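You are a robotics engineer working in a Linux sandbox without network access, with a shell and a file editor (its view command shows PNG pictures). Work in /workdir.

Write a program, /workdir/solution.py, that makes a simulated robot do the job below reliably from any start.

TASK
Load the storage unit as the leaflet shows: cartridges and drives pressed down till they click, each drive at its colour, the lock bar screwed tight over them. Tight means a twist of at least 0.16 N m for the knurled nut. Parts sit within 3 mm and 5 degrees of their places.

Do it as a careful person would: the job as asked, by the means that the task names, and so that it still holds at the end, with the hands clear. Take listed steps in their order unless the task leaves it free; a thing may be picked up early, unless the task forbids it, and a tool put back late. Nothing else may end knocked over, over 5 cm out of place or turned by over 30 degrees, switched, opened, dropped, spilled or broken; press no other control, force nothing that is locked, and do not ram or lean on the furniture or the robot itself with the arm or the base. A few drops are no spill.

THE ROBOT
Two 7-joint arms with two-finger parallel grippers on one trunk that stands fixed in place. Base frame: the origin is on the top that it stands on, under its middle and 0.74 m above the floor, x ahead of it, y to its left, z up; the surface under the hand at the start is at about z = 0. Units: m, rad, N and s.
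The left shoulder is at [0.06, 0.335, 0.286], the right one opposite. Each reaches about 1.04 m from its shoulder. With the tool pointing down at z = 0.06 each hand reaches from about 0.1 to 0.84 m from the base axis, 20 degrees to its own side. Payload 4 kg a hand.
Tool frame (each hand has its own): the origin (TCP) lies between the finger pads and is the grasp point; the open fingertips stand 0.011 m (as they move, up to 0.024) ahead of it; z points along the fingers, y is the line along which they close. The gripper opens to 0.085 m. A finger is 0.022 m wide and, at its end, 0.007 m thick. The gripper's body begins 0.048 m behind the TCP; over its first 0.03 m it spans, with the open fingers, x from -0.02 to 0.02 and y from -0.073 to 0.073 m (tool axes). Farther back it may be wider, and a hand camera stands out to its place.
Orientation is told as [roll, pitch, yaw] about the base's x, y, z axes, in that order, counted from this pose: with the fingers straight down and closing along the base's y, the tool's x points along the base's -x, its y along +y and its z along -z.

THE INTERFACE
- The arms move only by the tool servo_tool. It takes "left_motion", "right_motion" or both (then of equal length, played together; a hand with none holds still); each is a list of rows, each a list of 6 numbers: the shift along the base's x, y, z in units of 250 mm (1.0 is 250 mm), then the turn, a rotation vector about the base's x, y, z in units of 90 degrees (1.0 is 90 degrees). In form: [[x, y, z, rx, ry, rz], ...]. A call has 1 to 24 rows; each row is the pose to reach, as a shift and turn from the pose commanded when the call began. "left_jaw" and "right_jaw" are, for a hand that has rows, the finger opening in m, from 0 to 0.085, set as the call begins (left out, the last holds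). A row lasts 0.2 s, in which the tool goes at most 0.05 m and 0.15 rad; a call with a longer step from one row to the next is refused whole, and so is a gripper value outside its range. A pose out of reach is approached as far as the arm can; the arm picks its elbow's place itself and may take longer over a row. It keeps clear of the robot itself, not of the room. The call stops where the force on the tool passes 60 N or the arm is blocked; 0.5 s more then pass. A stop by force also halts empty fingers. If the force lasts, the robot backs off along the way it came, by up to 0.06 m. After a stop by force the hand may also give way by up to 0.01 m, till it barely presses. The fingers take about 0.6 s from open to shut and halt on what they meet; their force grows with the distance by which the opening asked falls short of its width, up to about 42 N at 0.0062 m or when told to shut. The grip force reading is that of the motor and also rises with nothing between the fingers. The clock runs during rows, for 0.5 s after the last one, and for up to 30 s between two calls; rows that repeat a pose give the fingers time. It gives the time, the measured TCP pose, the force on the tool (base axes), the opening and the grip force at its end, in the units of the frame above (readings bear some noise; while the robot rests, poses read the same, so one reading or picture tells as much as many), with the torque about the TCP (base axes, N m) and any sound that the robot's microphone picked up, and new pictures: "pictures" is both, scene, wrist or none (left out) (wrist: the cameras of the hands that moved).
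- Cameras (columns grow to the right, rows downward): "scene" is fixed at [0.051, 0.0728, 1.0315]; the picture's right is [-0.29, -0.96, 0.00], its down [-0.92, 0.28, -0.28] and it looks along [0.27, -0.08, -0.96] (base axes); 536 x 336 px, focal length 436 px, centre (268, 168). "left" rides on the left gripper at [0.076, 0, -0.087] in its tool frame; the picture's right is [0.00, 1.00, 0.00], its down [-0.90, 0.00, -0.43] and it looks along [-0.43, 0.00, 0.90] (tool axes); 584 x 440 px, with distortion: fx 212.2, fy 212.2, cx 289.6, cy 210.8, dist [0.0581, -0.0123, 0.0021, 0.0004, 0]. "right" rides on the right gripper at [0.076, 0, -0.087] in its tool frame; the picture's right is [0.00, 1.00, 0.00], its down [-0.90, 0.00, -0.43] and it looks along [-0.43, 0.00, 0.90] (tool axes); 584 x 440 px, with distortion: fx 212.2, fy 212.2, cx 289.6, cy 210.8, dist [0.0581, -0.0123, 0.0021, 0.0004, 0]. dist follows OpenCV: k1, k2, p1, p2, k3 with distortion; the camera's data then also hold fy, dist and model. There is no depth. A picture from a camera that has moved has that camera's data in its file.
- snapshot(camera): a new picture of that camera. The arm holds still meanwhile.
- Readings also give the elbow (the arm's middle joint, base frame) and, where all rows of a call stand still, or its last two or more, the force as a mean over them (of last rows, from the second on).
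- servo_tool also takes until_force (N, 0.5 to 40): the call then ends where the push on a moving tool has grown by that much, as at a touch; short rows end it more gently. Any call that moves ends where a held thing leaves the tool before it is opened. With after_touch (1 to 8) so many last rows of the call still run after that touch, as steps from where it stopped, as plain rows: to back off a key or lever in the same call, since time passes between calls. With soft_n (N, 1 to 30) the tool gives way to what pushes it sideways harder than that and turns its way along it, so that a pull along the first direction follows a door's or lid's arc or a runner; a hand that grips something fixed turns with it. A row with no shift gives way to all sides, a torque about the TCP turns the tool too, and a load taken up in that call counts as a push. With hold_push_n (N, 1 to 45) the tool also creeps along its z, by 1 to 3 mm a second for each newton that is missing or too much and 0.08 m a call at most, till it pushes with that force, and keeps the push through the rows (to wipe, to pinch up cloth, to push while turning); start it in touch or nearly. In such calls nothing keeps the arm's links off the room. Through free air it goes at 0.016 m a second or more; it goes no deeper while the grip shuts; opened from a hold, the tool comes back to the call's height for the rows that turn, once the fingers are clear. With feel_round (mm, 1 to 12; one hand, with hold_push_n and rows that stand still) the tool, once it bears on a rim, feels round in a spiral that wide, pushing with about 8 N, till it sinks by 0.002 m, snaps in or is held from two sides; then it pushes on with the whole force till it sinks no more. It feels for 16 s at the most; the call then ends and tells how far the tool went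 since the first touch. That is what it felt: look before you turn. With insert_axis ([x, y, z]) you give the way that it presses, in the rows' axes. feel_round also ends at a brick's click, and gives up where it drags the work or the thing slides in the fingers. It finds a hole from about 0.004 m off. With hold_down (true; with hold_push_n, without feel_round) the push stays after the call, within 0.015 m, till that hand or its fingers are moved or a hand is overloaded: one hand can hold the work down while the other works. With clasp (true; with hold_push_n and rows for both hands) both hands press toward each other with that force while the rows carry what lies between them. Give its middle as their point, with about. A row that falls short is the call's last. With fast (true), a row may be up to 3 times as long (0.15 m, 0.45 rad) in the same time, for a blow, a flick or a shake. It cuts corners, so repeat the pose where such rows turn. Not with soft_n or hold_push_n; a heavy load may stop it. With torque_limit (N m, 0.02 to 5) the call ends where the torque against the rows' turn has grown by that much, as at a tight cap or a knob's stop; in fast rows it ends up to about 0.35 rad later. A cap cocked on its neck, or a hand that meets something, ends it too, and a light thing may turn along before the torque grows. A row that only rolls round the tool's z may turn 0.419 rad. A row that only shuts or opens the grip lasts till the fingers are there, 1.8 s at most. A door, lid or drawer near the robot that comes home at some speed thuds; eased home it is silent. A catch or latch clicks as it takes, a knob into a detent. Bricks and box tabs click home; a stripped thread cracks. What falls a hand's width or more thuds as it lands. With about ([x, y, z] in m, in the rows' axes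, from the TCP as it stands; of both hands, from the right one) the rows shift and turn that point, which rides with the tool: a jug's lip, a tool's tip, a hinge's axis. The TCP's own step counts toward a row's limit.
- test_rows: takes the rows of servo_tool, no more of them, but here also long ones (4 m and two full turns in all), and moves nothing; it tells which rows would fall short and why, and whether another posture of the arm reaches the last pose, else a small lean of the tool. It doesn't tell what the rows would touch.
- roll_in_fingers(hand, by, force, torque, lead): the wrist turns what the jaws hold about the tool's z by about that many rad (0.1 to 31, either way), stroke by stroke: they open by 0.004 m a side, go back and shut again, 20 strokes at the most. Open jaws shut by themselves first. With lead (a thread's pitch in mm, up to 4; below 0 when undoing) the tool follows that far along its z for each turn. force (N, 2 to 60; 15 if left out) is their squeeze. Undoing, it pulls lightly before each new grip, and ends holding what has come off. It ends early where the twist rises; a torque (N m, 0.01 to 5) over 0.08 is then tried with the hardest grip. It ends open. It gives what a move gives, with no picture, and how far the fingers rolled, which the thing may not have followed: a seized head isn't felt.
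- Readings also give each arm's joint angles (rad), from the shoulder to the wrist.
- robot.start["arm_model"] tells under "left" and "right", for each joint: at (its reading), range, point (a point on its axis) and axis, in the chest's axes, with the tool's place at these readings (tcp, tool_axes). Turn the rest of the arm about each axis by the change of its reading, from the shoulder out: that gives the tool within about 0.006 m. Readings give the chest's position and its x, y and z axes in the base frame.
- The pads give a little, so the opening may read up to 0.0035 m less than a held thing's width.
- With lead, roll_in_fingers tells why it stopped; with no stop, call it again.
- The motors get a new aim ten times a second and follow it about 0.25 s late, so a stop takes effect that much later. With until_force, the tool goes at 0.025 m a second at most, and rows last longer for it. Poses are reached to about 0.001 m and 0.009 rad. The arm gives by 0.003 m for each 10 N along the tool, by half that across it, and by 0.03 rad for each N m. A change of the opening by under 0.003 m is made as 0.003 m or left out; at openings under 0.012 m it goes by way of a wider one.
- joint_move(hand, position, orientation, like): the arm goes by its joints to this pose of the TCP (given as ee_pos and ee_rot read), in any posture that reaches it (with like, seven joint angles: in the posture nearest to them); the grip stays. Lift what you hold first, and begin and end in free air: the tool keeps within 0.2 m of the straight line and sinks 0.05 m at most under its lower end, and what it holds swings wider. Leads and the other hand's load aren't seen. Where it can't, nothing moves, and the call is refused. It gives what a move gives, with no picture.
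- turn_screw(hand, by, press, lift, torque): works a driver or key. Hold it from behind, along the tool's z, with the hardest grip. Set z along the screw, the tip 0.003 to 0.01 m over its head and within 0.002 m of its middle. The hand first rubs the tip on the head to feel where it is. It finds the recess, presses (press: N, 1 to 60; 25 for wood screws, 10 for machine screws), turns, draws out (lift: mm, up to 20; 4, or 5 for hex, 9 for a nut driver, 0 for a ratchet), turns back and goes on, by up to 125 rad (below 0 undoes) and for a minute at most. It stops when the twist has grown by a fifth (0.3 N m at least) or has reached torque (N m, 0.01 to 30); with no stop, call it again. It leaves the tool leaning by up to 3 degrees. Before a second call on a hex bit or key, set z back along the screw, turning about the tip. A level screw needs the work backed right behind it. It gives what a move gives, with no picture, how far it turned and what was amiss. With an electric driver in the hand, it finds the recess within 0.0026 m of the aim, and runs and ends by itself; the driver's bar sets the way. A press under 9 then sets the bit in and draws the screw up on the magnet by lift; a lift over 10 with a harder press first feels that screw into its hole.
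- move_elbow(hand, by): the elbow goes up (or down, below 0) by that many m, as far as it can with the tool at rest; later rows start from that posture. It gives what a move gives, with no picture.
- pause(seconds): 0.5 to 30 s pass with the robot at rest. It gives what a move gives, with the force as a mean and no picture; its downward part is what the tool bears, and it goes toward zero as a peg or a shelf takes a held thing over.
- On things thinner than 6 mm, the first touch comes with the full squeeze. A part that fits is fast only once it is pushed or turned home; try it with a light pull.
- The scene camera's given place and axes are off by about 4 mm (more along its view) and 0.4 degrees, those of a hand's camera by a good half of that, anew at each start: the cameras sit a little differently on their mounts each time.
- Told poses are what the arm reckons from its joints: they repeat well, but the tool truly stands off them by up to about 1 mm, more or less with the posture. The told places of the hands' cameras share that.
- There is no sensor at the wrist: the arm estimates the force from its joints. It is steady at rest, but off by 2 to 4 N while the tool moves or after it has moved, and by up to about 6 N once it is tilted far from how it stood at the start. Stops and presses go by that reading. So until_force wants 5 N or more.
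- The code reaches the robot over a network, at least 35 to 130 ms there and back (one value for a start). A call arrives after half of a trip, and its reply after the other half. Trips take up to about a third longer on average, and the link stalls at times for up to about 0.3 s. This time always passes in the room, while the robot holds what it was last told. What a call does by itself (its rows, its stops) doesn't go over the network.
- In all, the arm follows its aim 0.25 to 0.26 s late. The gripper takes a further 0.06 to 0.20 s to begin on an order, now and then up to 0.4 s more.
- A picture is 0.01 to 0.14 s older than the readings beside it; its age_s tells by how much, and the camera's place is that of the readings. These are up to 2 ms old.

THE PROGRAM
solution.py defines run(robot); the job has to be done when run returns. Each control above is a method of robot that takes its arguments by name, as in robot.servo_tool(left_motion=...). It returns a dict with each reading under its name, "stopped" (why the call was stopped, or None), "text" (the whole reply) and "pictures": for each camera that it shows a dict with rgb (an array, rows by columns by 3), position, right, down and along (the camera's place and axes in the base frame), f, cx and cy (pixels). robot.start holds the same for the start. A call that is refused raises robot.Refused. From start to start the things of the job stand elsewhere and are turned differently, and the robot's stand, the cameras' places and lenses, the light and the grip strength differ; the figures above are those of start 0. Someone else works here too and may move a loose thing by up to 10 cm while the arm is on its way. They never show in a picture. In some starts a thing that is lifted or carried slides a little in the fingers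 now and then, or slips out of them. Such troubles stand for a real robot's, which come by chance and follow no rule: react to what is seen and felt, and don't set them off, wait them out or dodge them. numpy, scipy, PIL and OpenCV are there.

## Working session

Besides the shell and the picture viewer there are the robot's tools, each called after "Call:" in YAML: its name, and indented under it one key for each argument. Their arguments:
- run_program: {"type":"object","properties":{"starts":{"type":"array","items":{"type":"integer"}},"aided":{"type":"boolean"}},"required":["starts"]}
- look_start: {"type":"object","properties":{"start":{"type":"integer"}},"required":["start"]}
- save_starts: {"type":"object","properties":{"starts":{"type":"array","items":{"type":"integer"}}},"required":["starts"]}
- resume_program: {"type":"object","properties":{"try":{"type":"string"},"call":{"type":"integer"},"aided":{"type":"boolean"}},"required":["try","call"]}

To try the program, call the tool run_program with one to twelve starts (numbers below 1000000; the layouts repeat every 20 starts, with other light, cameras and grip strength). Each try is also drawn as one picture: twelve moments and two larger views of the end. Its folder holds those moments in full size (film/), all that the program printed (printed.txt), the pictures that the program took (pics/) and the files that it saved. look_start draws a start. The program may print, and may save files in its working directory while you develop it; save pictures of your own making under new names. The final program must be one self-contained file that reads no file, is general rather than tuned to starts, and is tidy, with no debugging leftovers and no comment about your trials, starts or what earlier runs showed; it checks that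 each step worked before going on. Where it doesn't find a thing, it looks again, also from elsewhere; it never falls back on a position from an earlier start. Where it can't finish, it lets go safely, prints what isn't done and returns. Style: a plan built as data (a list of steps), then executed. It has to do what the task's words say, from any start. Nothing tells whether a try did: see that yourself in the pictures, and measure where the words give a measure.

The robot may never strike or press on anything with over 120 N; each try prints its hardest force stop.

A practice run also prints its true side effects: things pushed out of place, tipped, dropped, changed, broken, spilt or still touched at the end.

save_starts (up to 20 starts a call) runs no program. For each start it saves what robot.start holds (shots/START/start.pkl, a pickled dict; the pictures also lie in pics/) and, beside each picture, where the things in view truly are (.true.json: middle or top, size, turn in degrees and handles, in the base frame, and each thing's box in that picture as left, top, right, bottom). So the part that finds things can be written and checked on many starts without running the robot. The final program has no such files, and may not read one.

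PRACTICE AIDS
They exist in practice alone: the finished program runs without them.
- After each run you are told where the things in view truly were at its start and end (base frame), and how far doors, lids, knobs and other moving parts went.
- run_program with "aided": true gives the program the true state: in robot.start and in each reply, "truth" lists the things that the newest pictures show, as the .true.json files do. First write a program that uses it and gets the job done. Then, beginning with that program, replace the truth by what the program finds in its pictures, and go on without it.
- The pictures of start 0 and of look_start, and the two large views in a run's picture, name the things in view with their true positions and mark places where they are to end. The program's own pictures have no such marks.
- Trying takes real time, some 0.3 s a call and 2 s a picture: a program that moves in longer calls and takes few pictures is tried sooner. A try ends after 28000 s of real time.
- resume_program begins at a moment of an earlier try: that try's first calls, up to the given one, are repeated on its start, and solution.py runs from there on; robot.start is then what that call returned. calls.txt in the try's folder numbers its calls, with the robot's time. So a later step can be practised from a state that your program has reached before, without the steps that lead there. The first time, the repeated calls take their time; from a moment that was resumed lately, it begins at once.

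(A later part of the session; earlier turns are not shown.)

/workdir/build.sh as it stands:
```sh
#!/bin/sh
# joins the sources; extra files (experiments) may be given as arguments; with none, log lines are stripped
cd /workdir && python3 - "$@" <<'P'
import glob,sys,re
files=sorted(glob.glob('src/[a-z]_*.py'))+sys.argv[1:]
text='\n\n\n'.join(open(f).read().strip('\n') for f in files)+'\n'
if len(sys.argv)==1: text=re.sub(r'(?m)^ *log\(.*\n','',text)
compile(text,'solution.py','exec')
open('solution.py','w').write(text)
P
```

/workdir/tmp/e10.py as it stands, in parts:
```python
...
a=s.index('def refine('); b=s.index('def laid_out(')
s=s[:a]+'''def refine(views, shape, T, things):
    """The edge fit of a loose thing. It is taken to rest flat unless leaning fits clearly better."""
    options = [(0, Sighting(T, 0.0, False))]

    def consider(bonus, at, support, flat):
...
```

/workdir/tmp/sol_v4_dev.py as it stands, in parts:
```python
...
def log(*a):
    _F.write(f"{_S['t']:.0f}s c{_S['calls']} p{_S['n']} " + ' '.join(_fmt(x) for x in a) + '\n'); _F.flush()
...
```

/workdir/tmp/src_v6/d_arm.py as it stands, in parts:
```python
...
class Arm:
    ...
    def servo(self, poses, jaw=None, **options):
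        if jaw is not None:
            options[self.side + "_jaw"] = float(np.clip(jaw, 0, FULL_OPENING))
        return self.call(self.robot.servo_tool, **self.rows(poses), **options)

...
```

```bash
cd /workdir; ./build.sh; python3 tmp/unused.py; cp -r src tmp/src_v7; cp solution.py tmp/sol_v7_final.py; md5sum solution.py; grep -c "log(" solution.py; diff tmp/sol_v5_final.py solution.py
```

```text
unused def run 1992
2006 lines; >120: 0  >130: 0
a705b1a92bd4b54baf69f5270108b6ba  solution.py
2
273a274
> NUTS = ("nut 1", "nut 2")
371c372
<           "bar": bar_shape(), "nut 1": nut_shape(), "nut 2": nut_shape(),
---
>           "bar": bar_shape(), **dict.fromkeys(NUTS, nut_shape()),
373a375,377
> # The camera, the module behind it and the block on the gripper's back, given like the gripper's boxes.
> FITTINGS = [((42, -28, -130), (100, 28, -75), 15), ((42, -47, -162), (75, 47, -135), 24),
>             ((-56, -19, -120), (-30, 19, -80), 14)]
407c411
<     """Points on the gripper and its camera, as wide as at `opening` and as long as when shut on `width`."""
---
>     """Points on the gripper and its fittings, as wide as at `opening` and as long as when shut on `width`."""
409c413
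<     for low, high, step in gripper_boxes(opening) + [((42, -28, -130), (100, 28, -75), 15)]:
---
>     for low, high, step in gripper_boxes(opening) + FITTINGS:
1205c1209
<         if abs((T @ frame)[2, 1]) > 0.6 or (straight and frame[2, 2] < 0.9):
---
>         if abs((T @ frame)[2, 1]) > 0.75 or (straight and frame[2, 2] < 0.9):
1387a1392,1397
>     def pass_over(self, name):
>         """A part that can't be taken is to be seen anew. If it has a loose twin, that one takes its turn."""
>         twin = next((other for other in self.loose if other != name and SHAPES[other] is SHAPES[name]), name)
>         self.loose[name], self.loose[twin] = self.loose[twin], self.loose[name]
>         self.lose(twin, self.middle(twin))
> 
1405c1415
<         for point, names in ((right, ("power", "fan", "bar")), (left, DRIVES), (front, ("nut 1", "nut 2"))):
---
>         for point, names in ((right, ("power", "fan", "bar")), (left, DRIVES), (front, NUTS)):
1639c1649
< ATTEMPTS = 6
---
> ATTEMPTS = 8
1681c1691
<                 bench.lose(name, bench.middle(name))
---
>                 bench.pass_over(name)
1895c1905,1906
<             for goal in set_downs(bench, arm, name, self.grip, resting, bench.free_spots(name, arm.tool[:3, 3])):
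---
>             spots = np.array(bench.free_spots(name, arm.tool[:3, 3])) + 4 * MM * EZ
>             for goal in set_downs(bench, arm, name, self.grip, resting, spots):
1958c1969
<             *(Step(f"nut {i}", pose((0, y * MM, SHOULDER + BAR_HEIGHT)), SCREWED) for i, y in enumerate(POSTS, 1))]
---
>             *(Step(name, pose((0, y * MM, SHOULDER + BAR_HEIGHT)), SCREWED) for name, y in zip(NUTS, POSTS))]
```

Call:
run_program:
  starts: [212,213,214,215,216,217,218,219,220,221,222,223]

```text
start 212: the program ran to its end; ended at 1524 s after 675 calls; force stops 0; side effects: none; picture: runs/029_start212/film.png
truly, at the start (base frame, m): lock bar middle [0.23, -0.2, 0.02], turned -90.0 degrees; green drive caddy middle [0.305, 0.236, 0.064], turned -90.0 degrees; red drive caddy middle [0.305, 0.34, 0.064], turned -90.0 degrees; blue drive caddy middle [0.305, 0.184, 0.064], turned -90.0 degrees; yellow drive caddy middle [0.305, 0.288, 0.064], turned -90.0 degrees; fan cartridge middle [0.418, -0.15, 0.019], turned 92.0 degrees; power cartridge middle [0.331, -0.309, 0.022], turned 15.0 degrees; knurled nut middle [0.151, 0.096, 0.013], turned 138.0 degrees; knurled nut middle [0.14, 0.272, 0.011], turned -123.0 degrees; storage unit leaflet middle [0.58, 0.02, 0.133], turned -90.0 degrees; storage case middle [0.305, 0.02, 0.078], turned -90.0 degrees; beige job board middle [0.305, 0.02, 0.008], turned -90.0 degrees
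truly, at the end (base frame, m): lock bar middle [0.305, 0.02, 0.138], turned -90.0 degrees; green drive caddy middle [0.305, 0.056, 0.074], turned -90.0 degrees; red drive caddy middle [0.305, 0.032, 0.074], turned -90.0 degrees; blue drive caddy middle [0.305, 0.008, 0.074], turned -90.0 degrees; yellow drive caddy middle [0.305, -0.016, 0.074], turned -90.0 degrees; fan cartridge middle [0.305, 0.112, 0.068], turned 90.0 degrees; power cartridge middle [0.305, -0.072, 0.068], turned -90.0 degrees; knurled nut middle [0.305, 0.08, 0.15], turned 86.0 degrees; knurled nut middle [0.305, -0.04, 0.15], turned -80.0 degrees
power: it slipped out of the fingers
fan: it slipped out of the fingers
Done: every part is in its place and the nuts are tight.

start 213: the program ran to its end; ended at 1151 s after 491 calls; force stops 0; side effects: none; picture: runs/029_start213/film.png
truly, at the start (base frame, m): lock bar middle [0.28, -0.25, 0.02], turned -90.0 degrees; green drive caddy middle [0.355, 0.186, 0.064], turned -90.0 degrees; red drive caddy middle [0.355, 0.29, 0.064], turned -90.0 degrees; blue drive caddy middle [0.355, 0.134, 0.064], turned -90.0 degrees; yellow drive caddy middle [0.355, 0.238, 0.064], turned -90.0 degrees; fan cartridge middle [0.455, -0.1, 0.019], turned 69.0 degrees; power cartridge middle [0.39, -0.3, 0.058], turned -90.0 degrees; knurled nut middle [0.261, 0.133, 0.013], turned -142.0 degrees; knurled nut middle [0.121, 0.111, 0.007], turned -14.0 degrees; storage case middle [0.355, -0.03, 0.078], turned -90.0 degrees; storage unit leaflet middle [0.63, -0.03, 0.133], turned -90.0 degrees; beige job board middle [0.355, -0.03, 0.008], turned -90.0 degrees
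truly, at the end (base frame, m): lock bar middle [0.355, -0.029, 0.138], turned -90.0 degrees; green drive caddy middle [0.355, 0.006, 0.074], turned -90.0 degrees; red drive caddy middle [0.355, -0.018, 0.074], turned -90.0 degrees; blue drive caddy middle [0.355, -0.042, 0.074], turned -90.0 degrees; yellow drive caddy middle [0.355, -0.066, 0.074], turned -90.0 degrees; fan cartridge middle [0.355, 0.062, 0.068], turned -90.0 degrees; power cartridge middle [0.355, -0.122, 0.068], turned -90.0 degrees; knurled nut middle [0.355, 0.03, 0.15], turned 166.0 degrees; knurled nut middle [0.355, -0.09, 0.15], turned -76.0 degrees
Done: every part is in its place and the nuts are tight.

start 214: the program ran to its end; ended at 1102 s after 484 calls; force stops 0; side effects: none; picture: runs/029_start214/film.png
truly, at the start (base frame, m): lock bar middle [0.28, -0.3, 0.02], turned -90.0 degrees; green drive caddy middle [0.355, 0.136, 0.064], turned -90.0 degrees; red drive caddy middle [0.355, 0.24, 0.064], turned -90.0 degrees; blue drive caddy middle [0.355, 0.084, 0.064], turned -90.0 degrees; yellow drive caddy middle [0.355, 0.188, 0.064], turned -90.0 degrees; fan cartridge middle [0.357, -0.225, 0.058], turned 88.0 degrees; power cartridge middle [0.455, -0.328, 0.022], turned -134.0 degrees; knurled nut middle [0.122, -0.089, 0.007], turned 110.0 degrees; knurled nut middle [0.18, 0.055, 0.007], turned -45.0 degrees; storage case middle [0.355, -0.08, 0.078], turned -90.0 degrees; storage unit leaflet middle [0.63, -0.08, 0.133], turned -90.0 degrees; beige job board middle [0.355, -0.08, 0.008], turned -90.0 degrees
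truly, at the end (base frame, m): lock bar middle [0.355, -0.079, 0.138], turned -90.0 degrees; green drive caddy middle [0.355, -0.044, 0.074], turned -90.0 degrees; red drive caddy middle [0.355, -0.068, 0.074], turned -90.0 degrees; blue drive caddy middle [0.355, -0.092, 0.074], turned -90.0 degrees; yellow drive caddy middle [0.355, -0.116, 0.074], turned -90.0 degrees; fan cartridge middle [0.355, 0.012, 0.068], turned 90.0 degrees; power cartridge middle [0.355, -0.172, 0.068], turned 90.0 degrees; knurled nut middle [0.355, -0.02, 0.15], turned 86.0 degrees; knurled nut middle [0.355, -0.14, 0.15], turned -89.0 degrees; storage case middle [0.355, -0.08, 0.078], turned -90.0 degrees
Done: every part is in its place and the nuts are tight.

start 215: the program ran to its end; ended at 1416 s after 698 calls; force stops 0; side effects: none; picture: runs/029_start215/film.png
truly, at the start (base frame, m): lock bar middle [0.28, -0.35, 0.02], turned -90.0 degrees; green drive caddy middle [0.355, 0.086, 0.064], turned -90.0 degrees; red drive caddy middle [0.355, 0.19, 0.064], turned -90.0 degrees; blue drive caddy middle [0.355, 0.034, 0.064], turned -90.0 degrees; yellow drive caddy middle [0.355, 0.138, 0.064], turned -90.0 degrees; fan cartridge middle [0.446, -0.334, 0.058], turned 142.0 degrees; power cartridge middle [0.399, -0.458, 0.022], turned 6.0 degrees; knurled nut middle [0.19, -0.048, 0.011], turned 91.0 degrees; knurled nut middle [0.238, -0.273, 0.013], turned 163.0 degrees; storage unit leaflet middle [0.63, -0.13, 0.133], turned -90.0 degrees; storage case middle [0.355, -0.13, 0.078], turned -90.0 degrees; beige job board middle [0.355, -0.13, 0.008], turned -90.0 degrees
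truly, at the end (base frame, m): lock bar middle [0.355, -0.129, 0.138], turned -90.0 degrees; green drive caddy middle [0.355, -0.094, 0.074], turned -90.0 degrees; red drive caddy middle [0.355, -0.118, 0.074], turned -90.0 degrees; blue drive caddy middle [0.355, -0.142, 0.074], turned -90.0 degrees; yellow drive caddy middle [0.355, -0.166, 0.074], turned -90.0 degrees; fan cartridge middle [0.355, -0.038, 0.068], turned 90.0 degrees; power cartridge middle [0.355, -0.222, 0.068], turned -90.0 degrees; knurled nut middle [0.355, -0.19, 0.15], turned -13.0 degrees; knurled nut middle [0.355, -0.07, 0.15], turned 41.0 degrees; storage case middle [0.355, -0.13, 0.078], turned -90.0 degrees; beige job board middle [0.355, -0.13, 0.008], turned -90.0 degrees
nut 2: it isn't tight on the bar
Done: every part is in its place and the nuts are tight.

start 216: the program ran to its end; ended at 1205 s after 517 calls; force stops 0; side effects: none; picture: runs/029_start216/film.png
truly, at the start (base frame, m): lock bar middle [0.23, -0.3, 0.02], turned -90.0 degrees; green drive caddy middle [0.305, 0.136, 0.064], turned -90.0 degrees; red drive caddy middle [0.305, 0.24, 0.064], turned -90.0 degrees; blue drive caddy middle [0.305, 0.084, 0.064], turned -90.0 degrees; yellow drive caddy middle [0.305, 0.188, 0.064], turned -90.0 degrees; fan cartridge middle [0.404, -0.197, 0.02], turned 53.0 degrees; power cartridge middle [0.34, -0.35, 0.058], turned -90.0 degrees; knurled nut middle [0.183, -0.007, 0.013], turned -97.0 degrees; knurled nut middle [0.154, 0.095, 0.013], turned -175.0 degrees; storage unit leaflet middle [0.582, -0.116, 0.133], turned -89.0 degrees; storage case middle [0.305, -0.08, 0.078], turned -90.0 degrees; beige job board middle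 [0.305, -0.08, 0.008], turned -90.0 degrees
truly, at the end (base frame, m): lock bar middle [0.305, -0.079, 0.138], turned -90.0 degrees; green drive caddy middle [0.305, -0.044, 0.074], turned -90.0 degrees; red drive caddy middle [0.305, -0.068, 0.074], turned -90.0 degrees; blue drive caddy middle [0.305, -0.092, 0.074], turned -90.0 degrees; yellow drive caddy middle [0.305, -0.116, 0.074], turned -90.0 degrees; fan cartridge middle [0.305, 0.012, 0.068], turned 90.0 degrees; power cartridge middle [0.305, -0.172, 0.068], turned -90.0 degrees; knurled nut middle [0.305, -0.02, 0.15], turned -140.0 degrees; knurled nut middle [0.305, -0.14, 0.15], turned 158.0 degrees; storage unit leaflet middle [0.582, -0.116, 0.133], turned -89.0 degrees
Done: every part is in its place and the nuts are tight.

start 217: the program ran to its end; ended at 1140 s after 506 calls; force stops 0; side effects: none; picture: runs/029_start217/film.png
truly, at the start (base frame, m): lock bar middle [0.28, -0.3, 0.02], turned -90.0 degrees; green drive caddy middle [0.355, 0.136, 0.064], turned -90.0 degrees; red drive caddy middle [0.355, 0.24, 0.064], turned -90.0 degrees; blue drive caddy middle [0.355, 0.084, 0.064], turned -90.0 degrees; yellow drive caddy middle [0.355, 0.188, 0.064], turned -90.0 degrees; fan cartridge middle [0.39, -0.26, 0.058], turned -90.0 degrees; power cartridge middle [0.366, -0.406, 0.022], turned 175.0 degrees; knurled nut middle [0.268, -0.137, 0.013], turned -49.0 degrees; knurled nut middle [0.267, -0.064, 0.013], turned -119.0 degrees; storage unit leaflet middle [0.632, -0.096, 0.133], turned -90.0 degrees; storage case middle [0.355, -0.08, 0.078], turned -90.0 degrees; beige job board middle [0.355, -0.08, 0.008], turned -90.0 degrees
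truly, at the end (base frame, m): lock bar middle [0.355, -0.08, 0.138], turned -90.0 degrees; green drive caddy middle [0.355, -0.044, 0.074], turned -90.0 degrees; red drive caddy middle [0.355, -0.068, 0.074], turned -90.0 degrees; blue drive caddy middle [0.355, -0.092, 0.074], turned -90.0 degrees; yellow drive caddy middle [0.355, -0.116, 0.074], turned -90.0 degrees; fan cartridge middle [0.355, 0.012, 0.068], turned -90.0 degrees; power cartridge middle [0.355, -0.172, 0.068], turned 90.0 degrees; knurled nut middle [0.355, -0.02, 0.15], turned -165.0 degrees; knurled nut middle [0.355, -0.14, 0.15], turned 115.0 degrees; storage case middle [0.355, -0.08, 0.078], turned -90.0 degrees
Done: every part is in its place and the nuts are tight.

start 218: the program ran to its end; ended at 1203 s after 554 calls; force stops 0; side effects: none; picture: runs/029_start218/film.png
truly, at the start (base frame, m): lock bar middle [0.28, -0.2, 0.02], turned -90.0 degrees; green drive caddy middle [0.355, 0.236, 0.064], turned -90.0 degrees; red drive caddy middle [0.355, 0.34, 0.064], turned -90.0 degrees; blue drive caddy middle [0.355, 0.184, 0.064], turned -90.0 degrees; yellow drive caddy middle [0.355, 0.288, 0.064], turned -90.0 degrees; fan cartridge middle [0.463, -0.135, 0.019], turned 80.0 degrees; power cartridge middle [0.465, -0.225, 0.022], turned 105.0 degrees; knurled nut middle [0.291, 0.237, 0.013], turned 77.0 degrees; knurled nut middle [0.219, 0.139, 0.013], turned 57.0 degrees; storage case middle [0.355, 0.02, 0.078], turned -90.0 degrees; beige job board middle [0.355, 0.02, 0.008], turned -90.0 degrees; storage unit leaflet middle [0.63, 0.02, 0.133], turned -90.0 degrees
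truly, at the end (base frame, m): lock bar middle [0.355, 0.02, 0.138], turned -90.0 degrees; green drive caddy middle [0.355, 0.056, 0.074], turned -90.0 degrees; red drive caddy middle [0.355, 0.032, 0.074], turned -90.0 degrees; blue drive caddy middle [0.355, 0.008, 0.074], turned -90.0 degrees; yellow drive caddy middle [0.355, -0.016, 0.074], turned -90.0 degrees; fan cartridge middle [0.355, 0.112, 0.068], turned -90.0 degrees; power cartridge middle [0.355, -0.072, 0.068], turned -90.0 degrees; knurled nut middle [0.355, -0.04, 0.15], turned 121.0 degrees; knurled nut middle [0.355, 0.08, 0.15], turned 13.0 degrees
Done: every part is in its place and the nuts are tight.

start 219: the program ran to its end; ended at 1159 s after 505 calls; force stops 0; side effects: none; picture: runs/029_start219/film.png
truly, at the start (base frame, m): lock bar middle [0.28, -0.25, 0.02], turned -90.0 degrees; green drive caddy middle [0.355, 0.186, 0.064], turned -90.0 degrees; red drive caddy middle [0.355, 0.29, 0.064], turned -90.0 degrees; blue drive caddy middle [0.355, 0.134, 0.064], turned -90.0 degrees; yellow drive caddy middle [0.355, 0.238, 0.064], turned -90.0 degrees; fan cartridge middle [0.464, -0.192, 0.019], turned -56.0 degrees; power cartridge middle [0.458, -0.329, 0.022], turned -78.0 degrees; knurled nut middle [0.232, -0.023, 0.013], turned 178.0 degrees; knurled nut middle [0.226, 0.104, 0.013], turned 171.0 degrees; storage case middle [0.355, -0.03, 0.078], turned -90.0 degrees; storage unit leaflet middle [0.63, -0.03, 0.133], turned -90.0 degrees; beige job board middle [0.355, -0.03, 0.008], turned -90.0 degrees
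truly, at the end (base frame, m): lock bar middle [0.356, -0.029, 0.138], turned -90.0 degrees; green drive caddy middle [0.355, 0.006, 0.074], turned -90.0 degrees; red drive caddy middle [0.355, -0.018, 0.074], turned -90.0 degrees; blue drive caddy middle [0.355, -0.042, 0.074], turned -90.0 degrees; yellow drive caddy middle [0.355, -0.066, 0.074], turned -90.0 degrees; fan cartridge middle [0.355, 0.062, 0.068], turned 90.0 degrees; power cartridge middle [0.355, -0.122, 0.068], turned 90.0 degrees; knurled nut middle [0.355, 0.03, 0.15], turned 138.0 degrees; knurled nut middle [0.355, -0.09, 0.15], turned 149.0 degrees
Done: every part is in its place and the nuts are tight.

start 220: the program ran to its end; ended at 1155 s after 515 calls; force stops 0; side effects: none; picture: runs/029_start220/film.png
truly, at the start (base frame, m): lock bar middle [0.28, -0.25, 0.02], turned -90.0 degrees; green drive caddy middle [0.355, 0.186, 0.064], turned -90.0 degrees; red drive caddy middle [0.355, 0.29, 0.064], turned -90.0 degrees; blue drive caddy middle [0.355, 0.134, 0.064], turned -90.0 degrees; yellow drive caddy middle [0.355, 0.238, 0.064], turned -90.0 degrees; fan cartridge middle [0.45, -0.128, 0.019], turned -77.0 degrees; power cartridge middle [0.458, -0.287, 0.022], turned -54.0 degrees; knurled nut middle [0.214, 0.111, 0.013], turned -146.0 degrees; knurled nut middle [0.156, 0.144, 0.007], turned 46.0 degrees; storage case middle [0.355, -0.03, 0.078], turned -90.0 degrees; storage unit leaflet middle [0.63, -0.03, 0.133], turned -90.0 degrees; beige job board middle [0.355, -0.03, 0.008], turned -90.0 degrees
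truly, at the end (base frame, m): lock bar middle [0.355, -0.029, 0.138], turned -90.0 degrees; green drive caddy middle [0.355, 0.006, 0.074], turned -90.0 degrees; red drive caddy middle [0.355, -0.018, 0.074], turned -90.0 degrees; blue drive caddy middle [0.355, -0.042, 0.074], turned -90.0 degrees; yellow drive caddy middle [0.355, -0.066, 0.074], turned -90.0 degrees; fan cartridge middle [0.355, 0.062, 0.068], turned 90.0 degrees; power cartridge middle [0.355, -0.122, 0.068], turned 91.0 degrees; knurled nut middle [0.355, 0.03, 0.15], turned -180.0 degrees; knurled nut middle [0.355, -0.09, 0.15], turned 36.0 degrees
Done: every part is in its place and the nuts are tight.

start 221: the program ran to its end; ended at 1434 s after 669 calls; force stops 0; side effects: none; picture: runs/029_start221/film.png
truly, at the start (base frame, m): lock bar middle [0.28, -0.25, 0.02], turned -90.0 degrees; green drive caddy middle [0.355, 0.186, 0.064], turned -90.0 degrees; red drive caddy middle [0.355, 0.29, 0.064], turned -90.0 degrees; blue drive caddy middle [0.355, 0.134, 0.064], turned -90.0 degrees; yellow drive caddy middle [0.355, 0.238, 0.064], turned -90.0 degrees; fan cartridge middle [0.452, -0.142, 0.019], turned -85.0 degrees; power cartridge middle [0.457, -0.324, 0.022], turned -81.0 degrees; knurled nut middle [0.269, 0.276, 0.013], turned -107.0 degrees; knurled nut middle [0.227, 0.083, 0.013], turned -36.0 degrees; storage case middle [0.355, -0.03, 0.078], turned -90.0 degrees; storage unit leaflet middle [0.63, -0.03, 0.133], turned -90.0 degrees; beige job board middle [0.355, -0.03, 0.008], turned -90.0 degrees
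truly, at the end (base frame, m): lock bar middle [0.355, -0.029, 0.138], turned -90.0 degrees; green drive caddy middle [0.355, 0.006, 0.074], turned -90.0 degrees; red drive caddy middle [0.355, -0.018, 0.074], turned -90.0 degrees; blue drive caddy middle [0.355, -0.042, 0.074], turned -90.0 degrees; yellow drive caddy middle [0.355, -0.066, 0.074], turned -90.0 degrees; fan cartridge middle [0.355, 0.062, 0.068], turned 90.0 degrees; power cartridge middle [0.355, -0.122, 0.068], turned 90.0 degrees; knurled nut middle [0.355, -0.09, 0.15], turned -46.0 degrees; knurled nut middle [0.355, 0.03, 0.15], turned -91.0 degrees
power: it slipped out of the fingers
power: it slipped out of the fingers
yellow: it slipped out of the fingers
Done: every part is in its place and the nuts are tight.

start 222: the program ran to its end; ended at 1172 s after 532 calls; force stops 0; side effects: none; picture: runs/029_start222/film.png
truly, at the start (base frame, m): lock bar middle [0.28, -0.25, 0.02], turned -90.0 degrees; green drive caddy middle [0.355, 0.186, 0.064], turned -90.0 degrees; red drive caddy middle [0.355, 0.29, 0.064], turned -90.0 degrees; blue drive caddy middle [0.355, 0.134, 0.064], turned -90.0 degrees; yellow drive caddy middle [0.355, 0.238, 0.064], turned -90.0 degrees; fan cartridge middle [0.466, -0.153, 0.019], turned 33.0 degrees; power cartridge middle [0.46, -0.308, 0.022], turned -79.0 degrees; knurled nut middle [0.233, -0.112, 0.013], turned -166.0 degrees; knurled nut middle [0.225, 0.03, 0.013], turned -109.0 degrees; storage case middle [0.355, -0.03, 0.078], turned -90.0 degrees; storage unit leaflet middle [0.63, -0.03, 0.133], turned -90.0 degrees; beige job board middle [0.355, -0.03, 0.008], turned -90.0 degrees
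truly, at the end (base frame, m): lock bar middle [0.355, -0.029, 0.138], turned -90.0 degrees; green drive caddy middle [0.355, 0.006, 0.074], turned -90.0 degrees; red drive caddy middle [0.355, -0.018, 0.074], turned -90.0 degrees; blue drive caddy middle [0.355, -0.042, 0.074], turned -90.0 degrees; yellow drive caddy middle [0.355, -0.066, 0.074], turned -90.0 degrees; fan cartridge middle [0.355, 0.062, 0.068], turned 90.0 degrees; power cartridge middle [0.355, -0.122, 0.068], turned 90.0 degrees; knurled nut middle [0.355, -0.09, 0.15], turned 160.0 degrees; knurled nut middle [0.355, 0.03, 0.15], turned -143.0 degrees
Done: every part is in its place and the nuts are tight.

start 223: the program ran to its end; ended at 1088 s after 467 calls; force stops 0; side effects: none; picture: runs/029_start223/film.png
truly, at the start (base frame, m): lock bar middle [0.28, -0.2, 0.02], turned -90.0 degrees; green drive caddy middle [0.355, 0.236, 0.064], turned -90.0 degrees; red drive caddy middle [0.355, 0.34, 0.064], turned -90.0 degrees; blue drive caddy middle [0.355, 0.184, 0.064], turned -90.0 degrees; yellow drive caddy middle [0.355, 0.288, 0.064], turned -90.0 degrees; fan cartridge middle [0.39, -0.16, 0.058], turned -90.0 degrees; power cartridge middle [0.334, -0.271, 0.058], turned 24.0 degrees; knurled nut middle [0.287, 0.169, 0.013], turned 155.0 degrees; knurled nut middle [0.284, 0.328, 0.013], turned -171.0 degrees; storage case middle [0.355, 0.02, 0.078], turned -90.0 degrees; beige job board middle [0.355, 0.02, 0.008], turned -90.0 degrees; storage unit leaflet middle [0.63, 0.02, 0.133], turned -90.0 degrees
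truly, at the end (base frame, m): lock bar middle [0.356, 0.02, 0.138], turned -90.0 degrees; green drive caddy middle [0.355, 0.056, 0.074], turned -90.0 degrees; red drive caddy middle [0.355, 0.032, 0.074], turned -90.0 degrees; blue drive caddy middle [0.355, 0.008, 0.074], turned -90.0 degrees; yellow drive caddy middle [0.355, -0.016, 0.074], turned -90.0 degrees; fan cartridge middle [0.355, 0.112, 0.068], turned -90.0 degrees; power cartridge middle [0.355, -0.072, 0.068], turned 90.0 degrees; knurled nut middle [0.355, 0.08, 0.15], turned -161.0 degrees; knurled nut middle [0.355, -0.04, 0.15], turned -134.0 degrees
Done: every part is in its place and the nuts are tight.
```

```bash
cd /workdir; ls runs/029_start215 runs/029_start215/film; grep -n roll runs/029_start215/calls.txt; tail -120 runs/029_start215/calls.txt | awk '{printf "%s %s %s; ", $1,$2,$4}' | sed 's/servo_tool/s/g'; ls runs/029_start215/pics | tail -30 | tr '\n' ' '
```

```text
runs/029_start215:
calls.txt
film
film.png
pics
printed.txt
solution.py

runs/029_start215/film:
00_0s.png
01_27s.png
02_77s.png
03_121s.png
04_219s.png
05_275s.png
06_382s.png
07_476s.png
08_737s.png
09_929s.png
10_1240s.png
11_1416s.png
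401:401 672.2 s roll_in_fingers
405:405 737.2 s roll_in_fingers
409:409 792.2 s roll_in_fingers
411:411 804.1 s roll_in_fingers
454:454 867.6 s roll_in_fingers
456:456 870.4 s roll_in_fingers
458:458 873.1 s roll_in_fingers
460:460 875.9 s roll_in_fingers
462:462 878.7 s roll_in_fingers
464:464 881.5 s roll_in_fingers
466:466 884.3 s roll_in_fingers
468:468 887.1 s roll_in_fingers
470:470 889.9 s roll_in_fingers
472:472 892.7 s roll_in_fingers
474:474 895.5 s roll_in_fingers
476:476 898.3 s roll_in_fingers
478:478 901.0 s roll_in_fingers
480:480 903.8 s roll_in_fingers
482:482 906.6 s roll_in_fingers
484:484 909.4 s roll_in_fingers
486:486 912.2 s roll_in_fingers
488:488 915.0 s roll_in_fingers
490:490 917.8 s roll_in_fingers
492:492 920.6 s roll_in_fingers
494:494 923.4 s roll_in_fingers
496:496 926.1 s roll_in_fingers
498:498 928.9 s roll_in_fingers
500:500 931.7 s roll_in_fingers
502:502 934.5 s roll_in_fingers
504:504 937.3 s roll_in_fingers
506:506 940.2 s roll_in_fingers
508:508 943.0 s roll_in_fingers
510:510 945.8 s roll_in_fingers
512:512 948.6 s roll_in_fingers
514:514 951.4 s roll_in_fingers
516:516 954.2 s roll_in_fingers
518:518 956.9 s roll_in_fingers
520:520 959.7 s roll_in_fingers
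522:522 962.5 s roll_in_fingers
524:524 965.3 s roll_in_fingers
526:526 968.1 s roll_in_fingers
528:528 970.9 s roll_in_fingers
530:530 973.7 s roll_in_fingers
532:532 976.5 s roll_in_fingers
534:534 979.3 s roll_in_fingers
536:536 982.0 s roll_in_fingers
538:538 984.9 s roll_in_fingers
540:540 987.7 s roll_in_fingers
542:542 990.5 s roll_in_fingers
544:544 993.3 s roll_in_fingers
546:546 996.1 s roll_in_fingers
548:548 998.9 s roll_in_fingers
550:550 1001.7 s roll_in_fingers
552:552 1004.4 s roll_in_fingers
554:554 1007.2 s roll_in_fingers
556:556 1010.0 s roll_in_fingers
558:558 1012.8 s roll_in_fingers
560:560 1015.6 s roll_in_fingers
562:562 1018.4 s roll_in_fingers
564:564 1021.2 s roll_in_fingers
566:566 1024.0 s roll_in_fingers
568:568 1026.8 s roll_in_fingers
570:570 1029.5 s roll_in_fingers
572:572 1032.3 s roll_in_fingers
574:574 1035.1 s roll_in_fingers
576:576 1037.9 s roll_in_fingers
578:578 1040.7 s roll_in_fingers
671:671 1239.9 s roll_in_fingers
675:675 1304.1 s roll_in_fingers
677:677 1358.1 s roll_in_fingers
679:679 1370.3 s roll_in_fingers
579 1042.1 s; 580 1043.2 s; 581 1047.9 joint_move; 582 1048.0 test_rows; 583 1049.1 s; 584 1049.8 s; 585 1050.8 s; 586 1056.1 joint_move; 587 1056.2 test_rows; 588 1057.3 s; 589 1058.1 s; 590 1059.0 s; 591 1063.7 joint_move; 592 1063.8 test_rows; 593 1064.7 s; 594 1065.5 s; 595 1067.0 s; 596 1076.5 joint_move; 597 1076.6 test_rows; 598 1077.7 s; 599 1078.5 s; 600 1079.6 s; 601 1085.1 joint_move; 602 1085.1 test_rows; 603 1086.1 s; 604 1086.9 s; 605 1087.9 s; 606 1092.2 joint_move; 607 1092.2 test_rows; 608 1093.2 s; 609 1093.9 s; 610 1099.0 s; 611 1102.7 joint_move; 612 1102.7 test_rows; 613 1103.5 s; 614 1104.8 s; 615 1105.6 s; 616 1107.2 s; 617 1108.0 s; 618 1108.7 s; 619 1111.0 s; 620 1112.7 s; 621 1113.7 s; 622 1114.4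 s; 623 1117.8 s; 624 1118.5 s; 625 1119.3 s; 626 1120.8 s; 627 1123.5 s; 628 1124.4 s; 629 1125.7 s; 630 1127.8 s; 631 1130.5 joint_move; 632 1130.6 test_rows; 633 1131.9 s; 634 1133.8 s; 635 1134.6 s; 636 1136.7 s; 637 1139.8 joint_move; 638 1139.9 test_rows; 639 1140.6 s; 640 1142.4 s; 641 1143.1 s; 642 1144.6 s; 643 1146.4 s; 644 1148.0 s; 645 1149.0 s; 646 1150.8 s; 647 1153.5 s; 648 1154.2 s; 649 1155.5 s; 650 1156.4 s; 651 1157.1 s; 652 1157.9 s; 653 1158.6 s; 654 1159.9 s; 655 1160.6 s; 656 1161.3 s; 657 1162.1 s; 658 1163.6 s; 659 1164.7 s; 660 1166.1 s; 661 1167.2 s; 662 1168.9 joint_move; 663 1168.9 test_rows; 664 1170.1 s; 665 1170.8 s; 666 1172.3 s; 667 1173.1 s; 668 1173.8 s; 669 1175.5 s; 670 1176.3 s; 671 1239.9 roll_in_fingers; 672 1240.6 s; 673 1241.3 s; 674 1242.1 s; 675 1304.1 roll_in_fingers; 676 1304.8 s; 677 1358.1 roll_in_fingers; 678 1358.9 s; 679 1370.3 roll_in_fingers; 680 1371.6 s; 681 1372.8 s; 682 1385.7 joint_move; 683 1385.7 test_rows; 684 1386.7 s; 685 1387.4 s; 686 1388.4 s; 687 1393.7 joint_move; 688 1393.7 test_rows; 689 1394.9 s; 690 1395.6 s; 691 1396.6 s; 692 1401.3 joint_move; 693 1401.3 test_rows; 694 1402.3 s; 695 1403.3 s; 696 1407.6 s; 697 1416.3 joint_move; 698 1416.3 test_rows; 650_right.json 650_right.png 656_right.json 656_right.png 660_right.json 660_right.png 662_right.json 662_right.png 671_right.json 671_right.png 680_right.json 680_right.png 682_right.json 682_right.png 686_right.json 686_right.png 688_right.json 688_right.png 696_right.json 696_right.png 701_right.json 701_right.png 713_right.json 713_right.png 735_right.json 735_right.png 740_right.json 740_right.png 745_right.json 745_right.png 
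```

View /workdir/runs/029_start215/film.png

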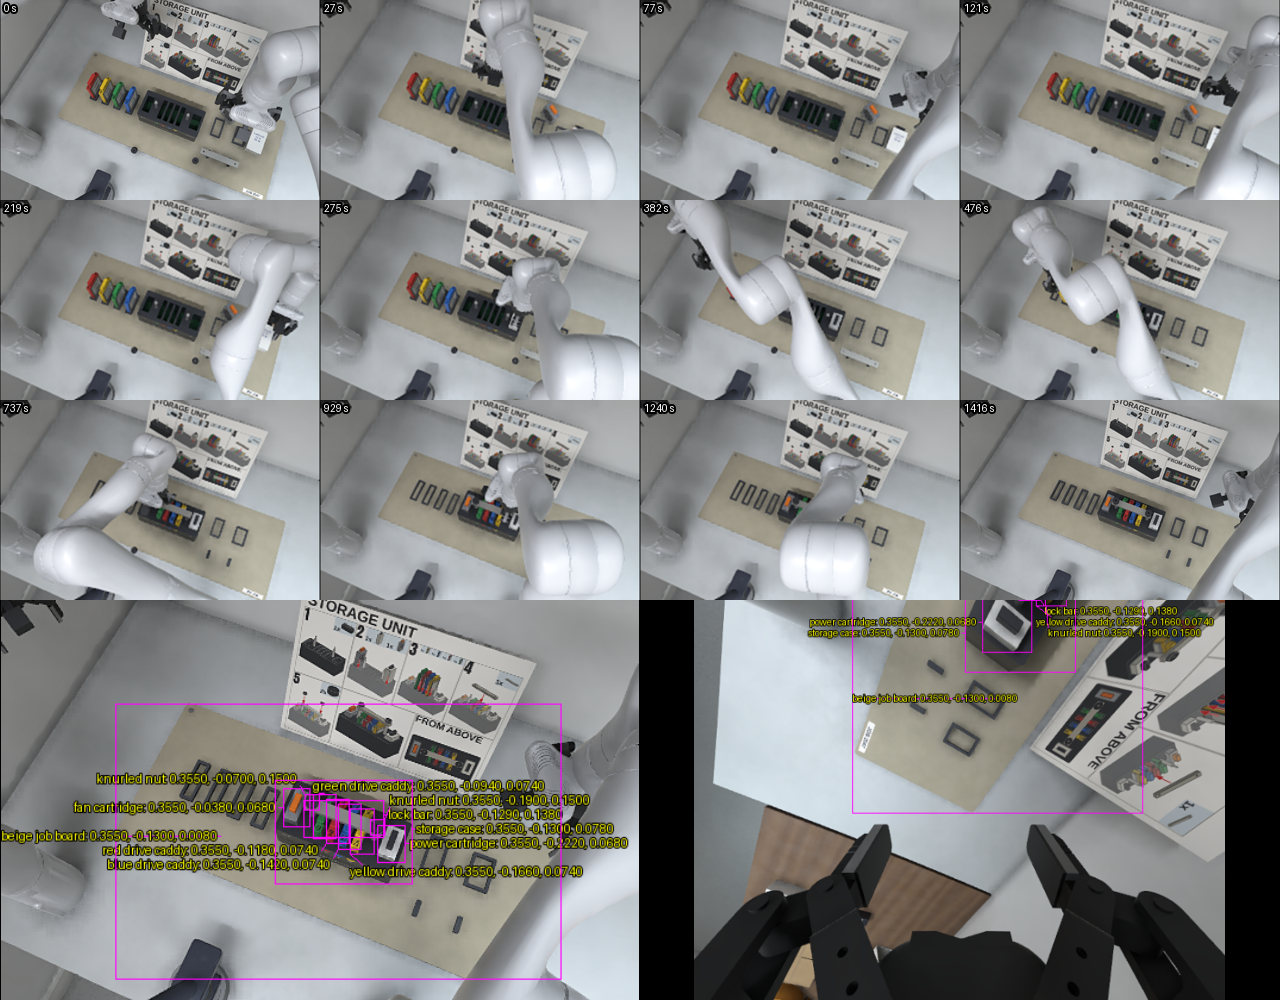

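```bash
cd /workdir; sed -n 412,456p runs/029_start215/calls.txt | awk '{printf "%s %s %s; ", $1,$2,$4}' | sed 's/servo_tool/s/g'; echo; ls runs/029_start215/pics/*.png | xargs -n1 basename | awk -F_ '$1>=430 && $1<=672' | tr '\n' ' '; cat runs/029_start215/pics/650_right.json | head -c 600
```

```text
412 805.5 s; 413 809.2 s; 414 820.0 joint_move; 415 820.0 test_rows; 416 821.2 s; 417 823.1 s; 418 823.9 s; 419 825.7 s; 420 826.5 s; 421 827.2 s; 422 829.0 s; 423 830.1 s; 424 831.3 s; 425 833.4 s; 426 837.2 s; 427 837.9 s; 428 839.3 s; 429 840.0 s; 430 841.2 s; 431 841.9 s; 432 843.0 s; 433 844.1 s; 434 844.9 s; 435 845.6 s; 436 846.4 s; 437 847.5 s; 438 848.3 s; 439 849.1 s; 440 849.8 s; 441 851.3 s; 442 852.4 s; 443 853.8 s; 444 854.9 s; 445 858.7 joint_move; 446 858.7 test_rows; 447 859.9 s; 448 860.6 s; 449 862.1 s; 450 862.9 s; 451 863.6 s; 452 865.0 s; 453 865.7 s; 454 867.6 roll_in_fingers; 455 868.3 s; 456 870.4 roll_in_fingers; 
433_right.png 457_right.png 459_right.png 469_right.png 473_right.png 478_right.png 490_right.png 630_right.png 635_right.png 640_right.png 645_right.png 650_right.png 656_right.png 660_right.png 662_right.png 671_right.png {"position": [0.3566, -0.0455, 0.3071], "right": [1.0, 0.0011, -0.001], "down": [0.0013, -0.9017, 0.4324], "along": [-0.0004, -0.4324, -0.9017], "f": 212.2, "cx": 289.6, "cy": 210.8, "fy": 212.2, "dist": [0.0581, -0.0123, 0.0021, 0.0004, 0], "model": "radial", "age_s": 0.044}
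```

```bash
cd /workdir; python3 - <<'E'
import cv2,numpy as np
ims=[]
for n in (459,469,473,478,490,630):
    im=cv2.imread(f'runs/029_start215/pics/{n}_right.png')[::-1,::-1]
    im=(255*(im/255.)**0.7).astype(np.uint8)[110:350,150:440]
    im=cv2.resize(im,None,fx=1.7,fy=1.7,interpolation=cv2.INTER_CUBIC); cv2.putText(im,str(n),(5,20),0,0.7,(0,0,255),2); ims.append(im)
cv2.imwrite('tmp/a.png',np.vstack([np.hstack(ims[:3]),np.hstack(ims[3:])]))
E
```

```text
(no output)
```

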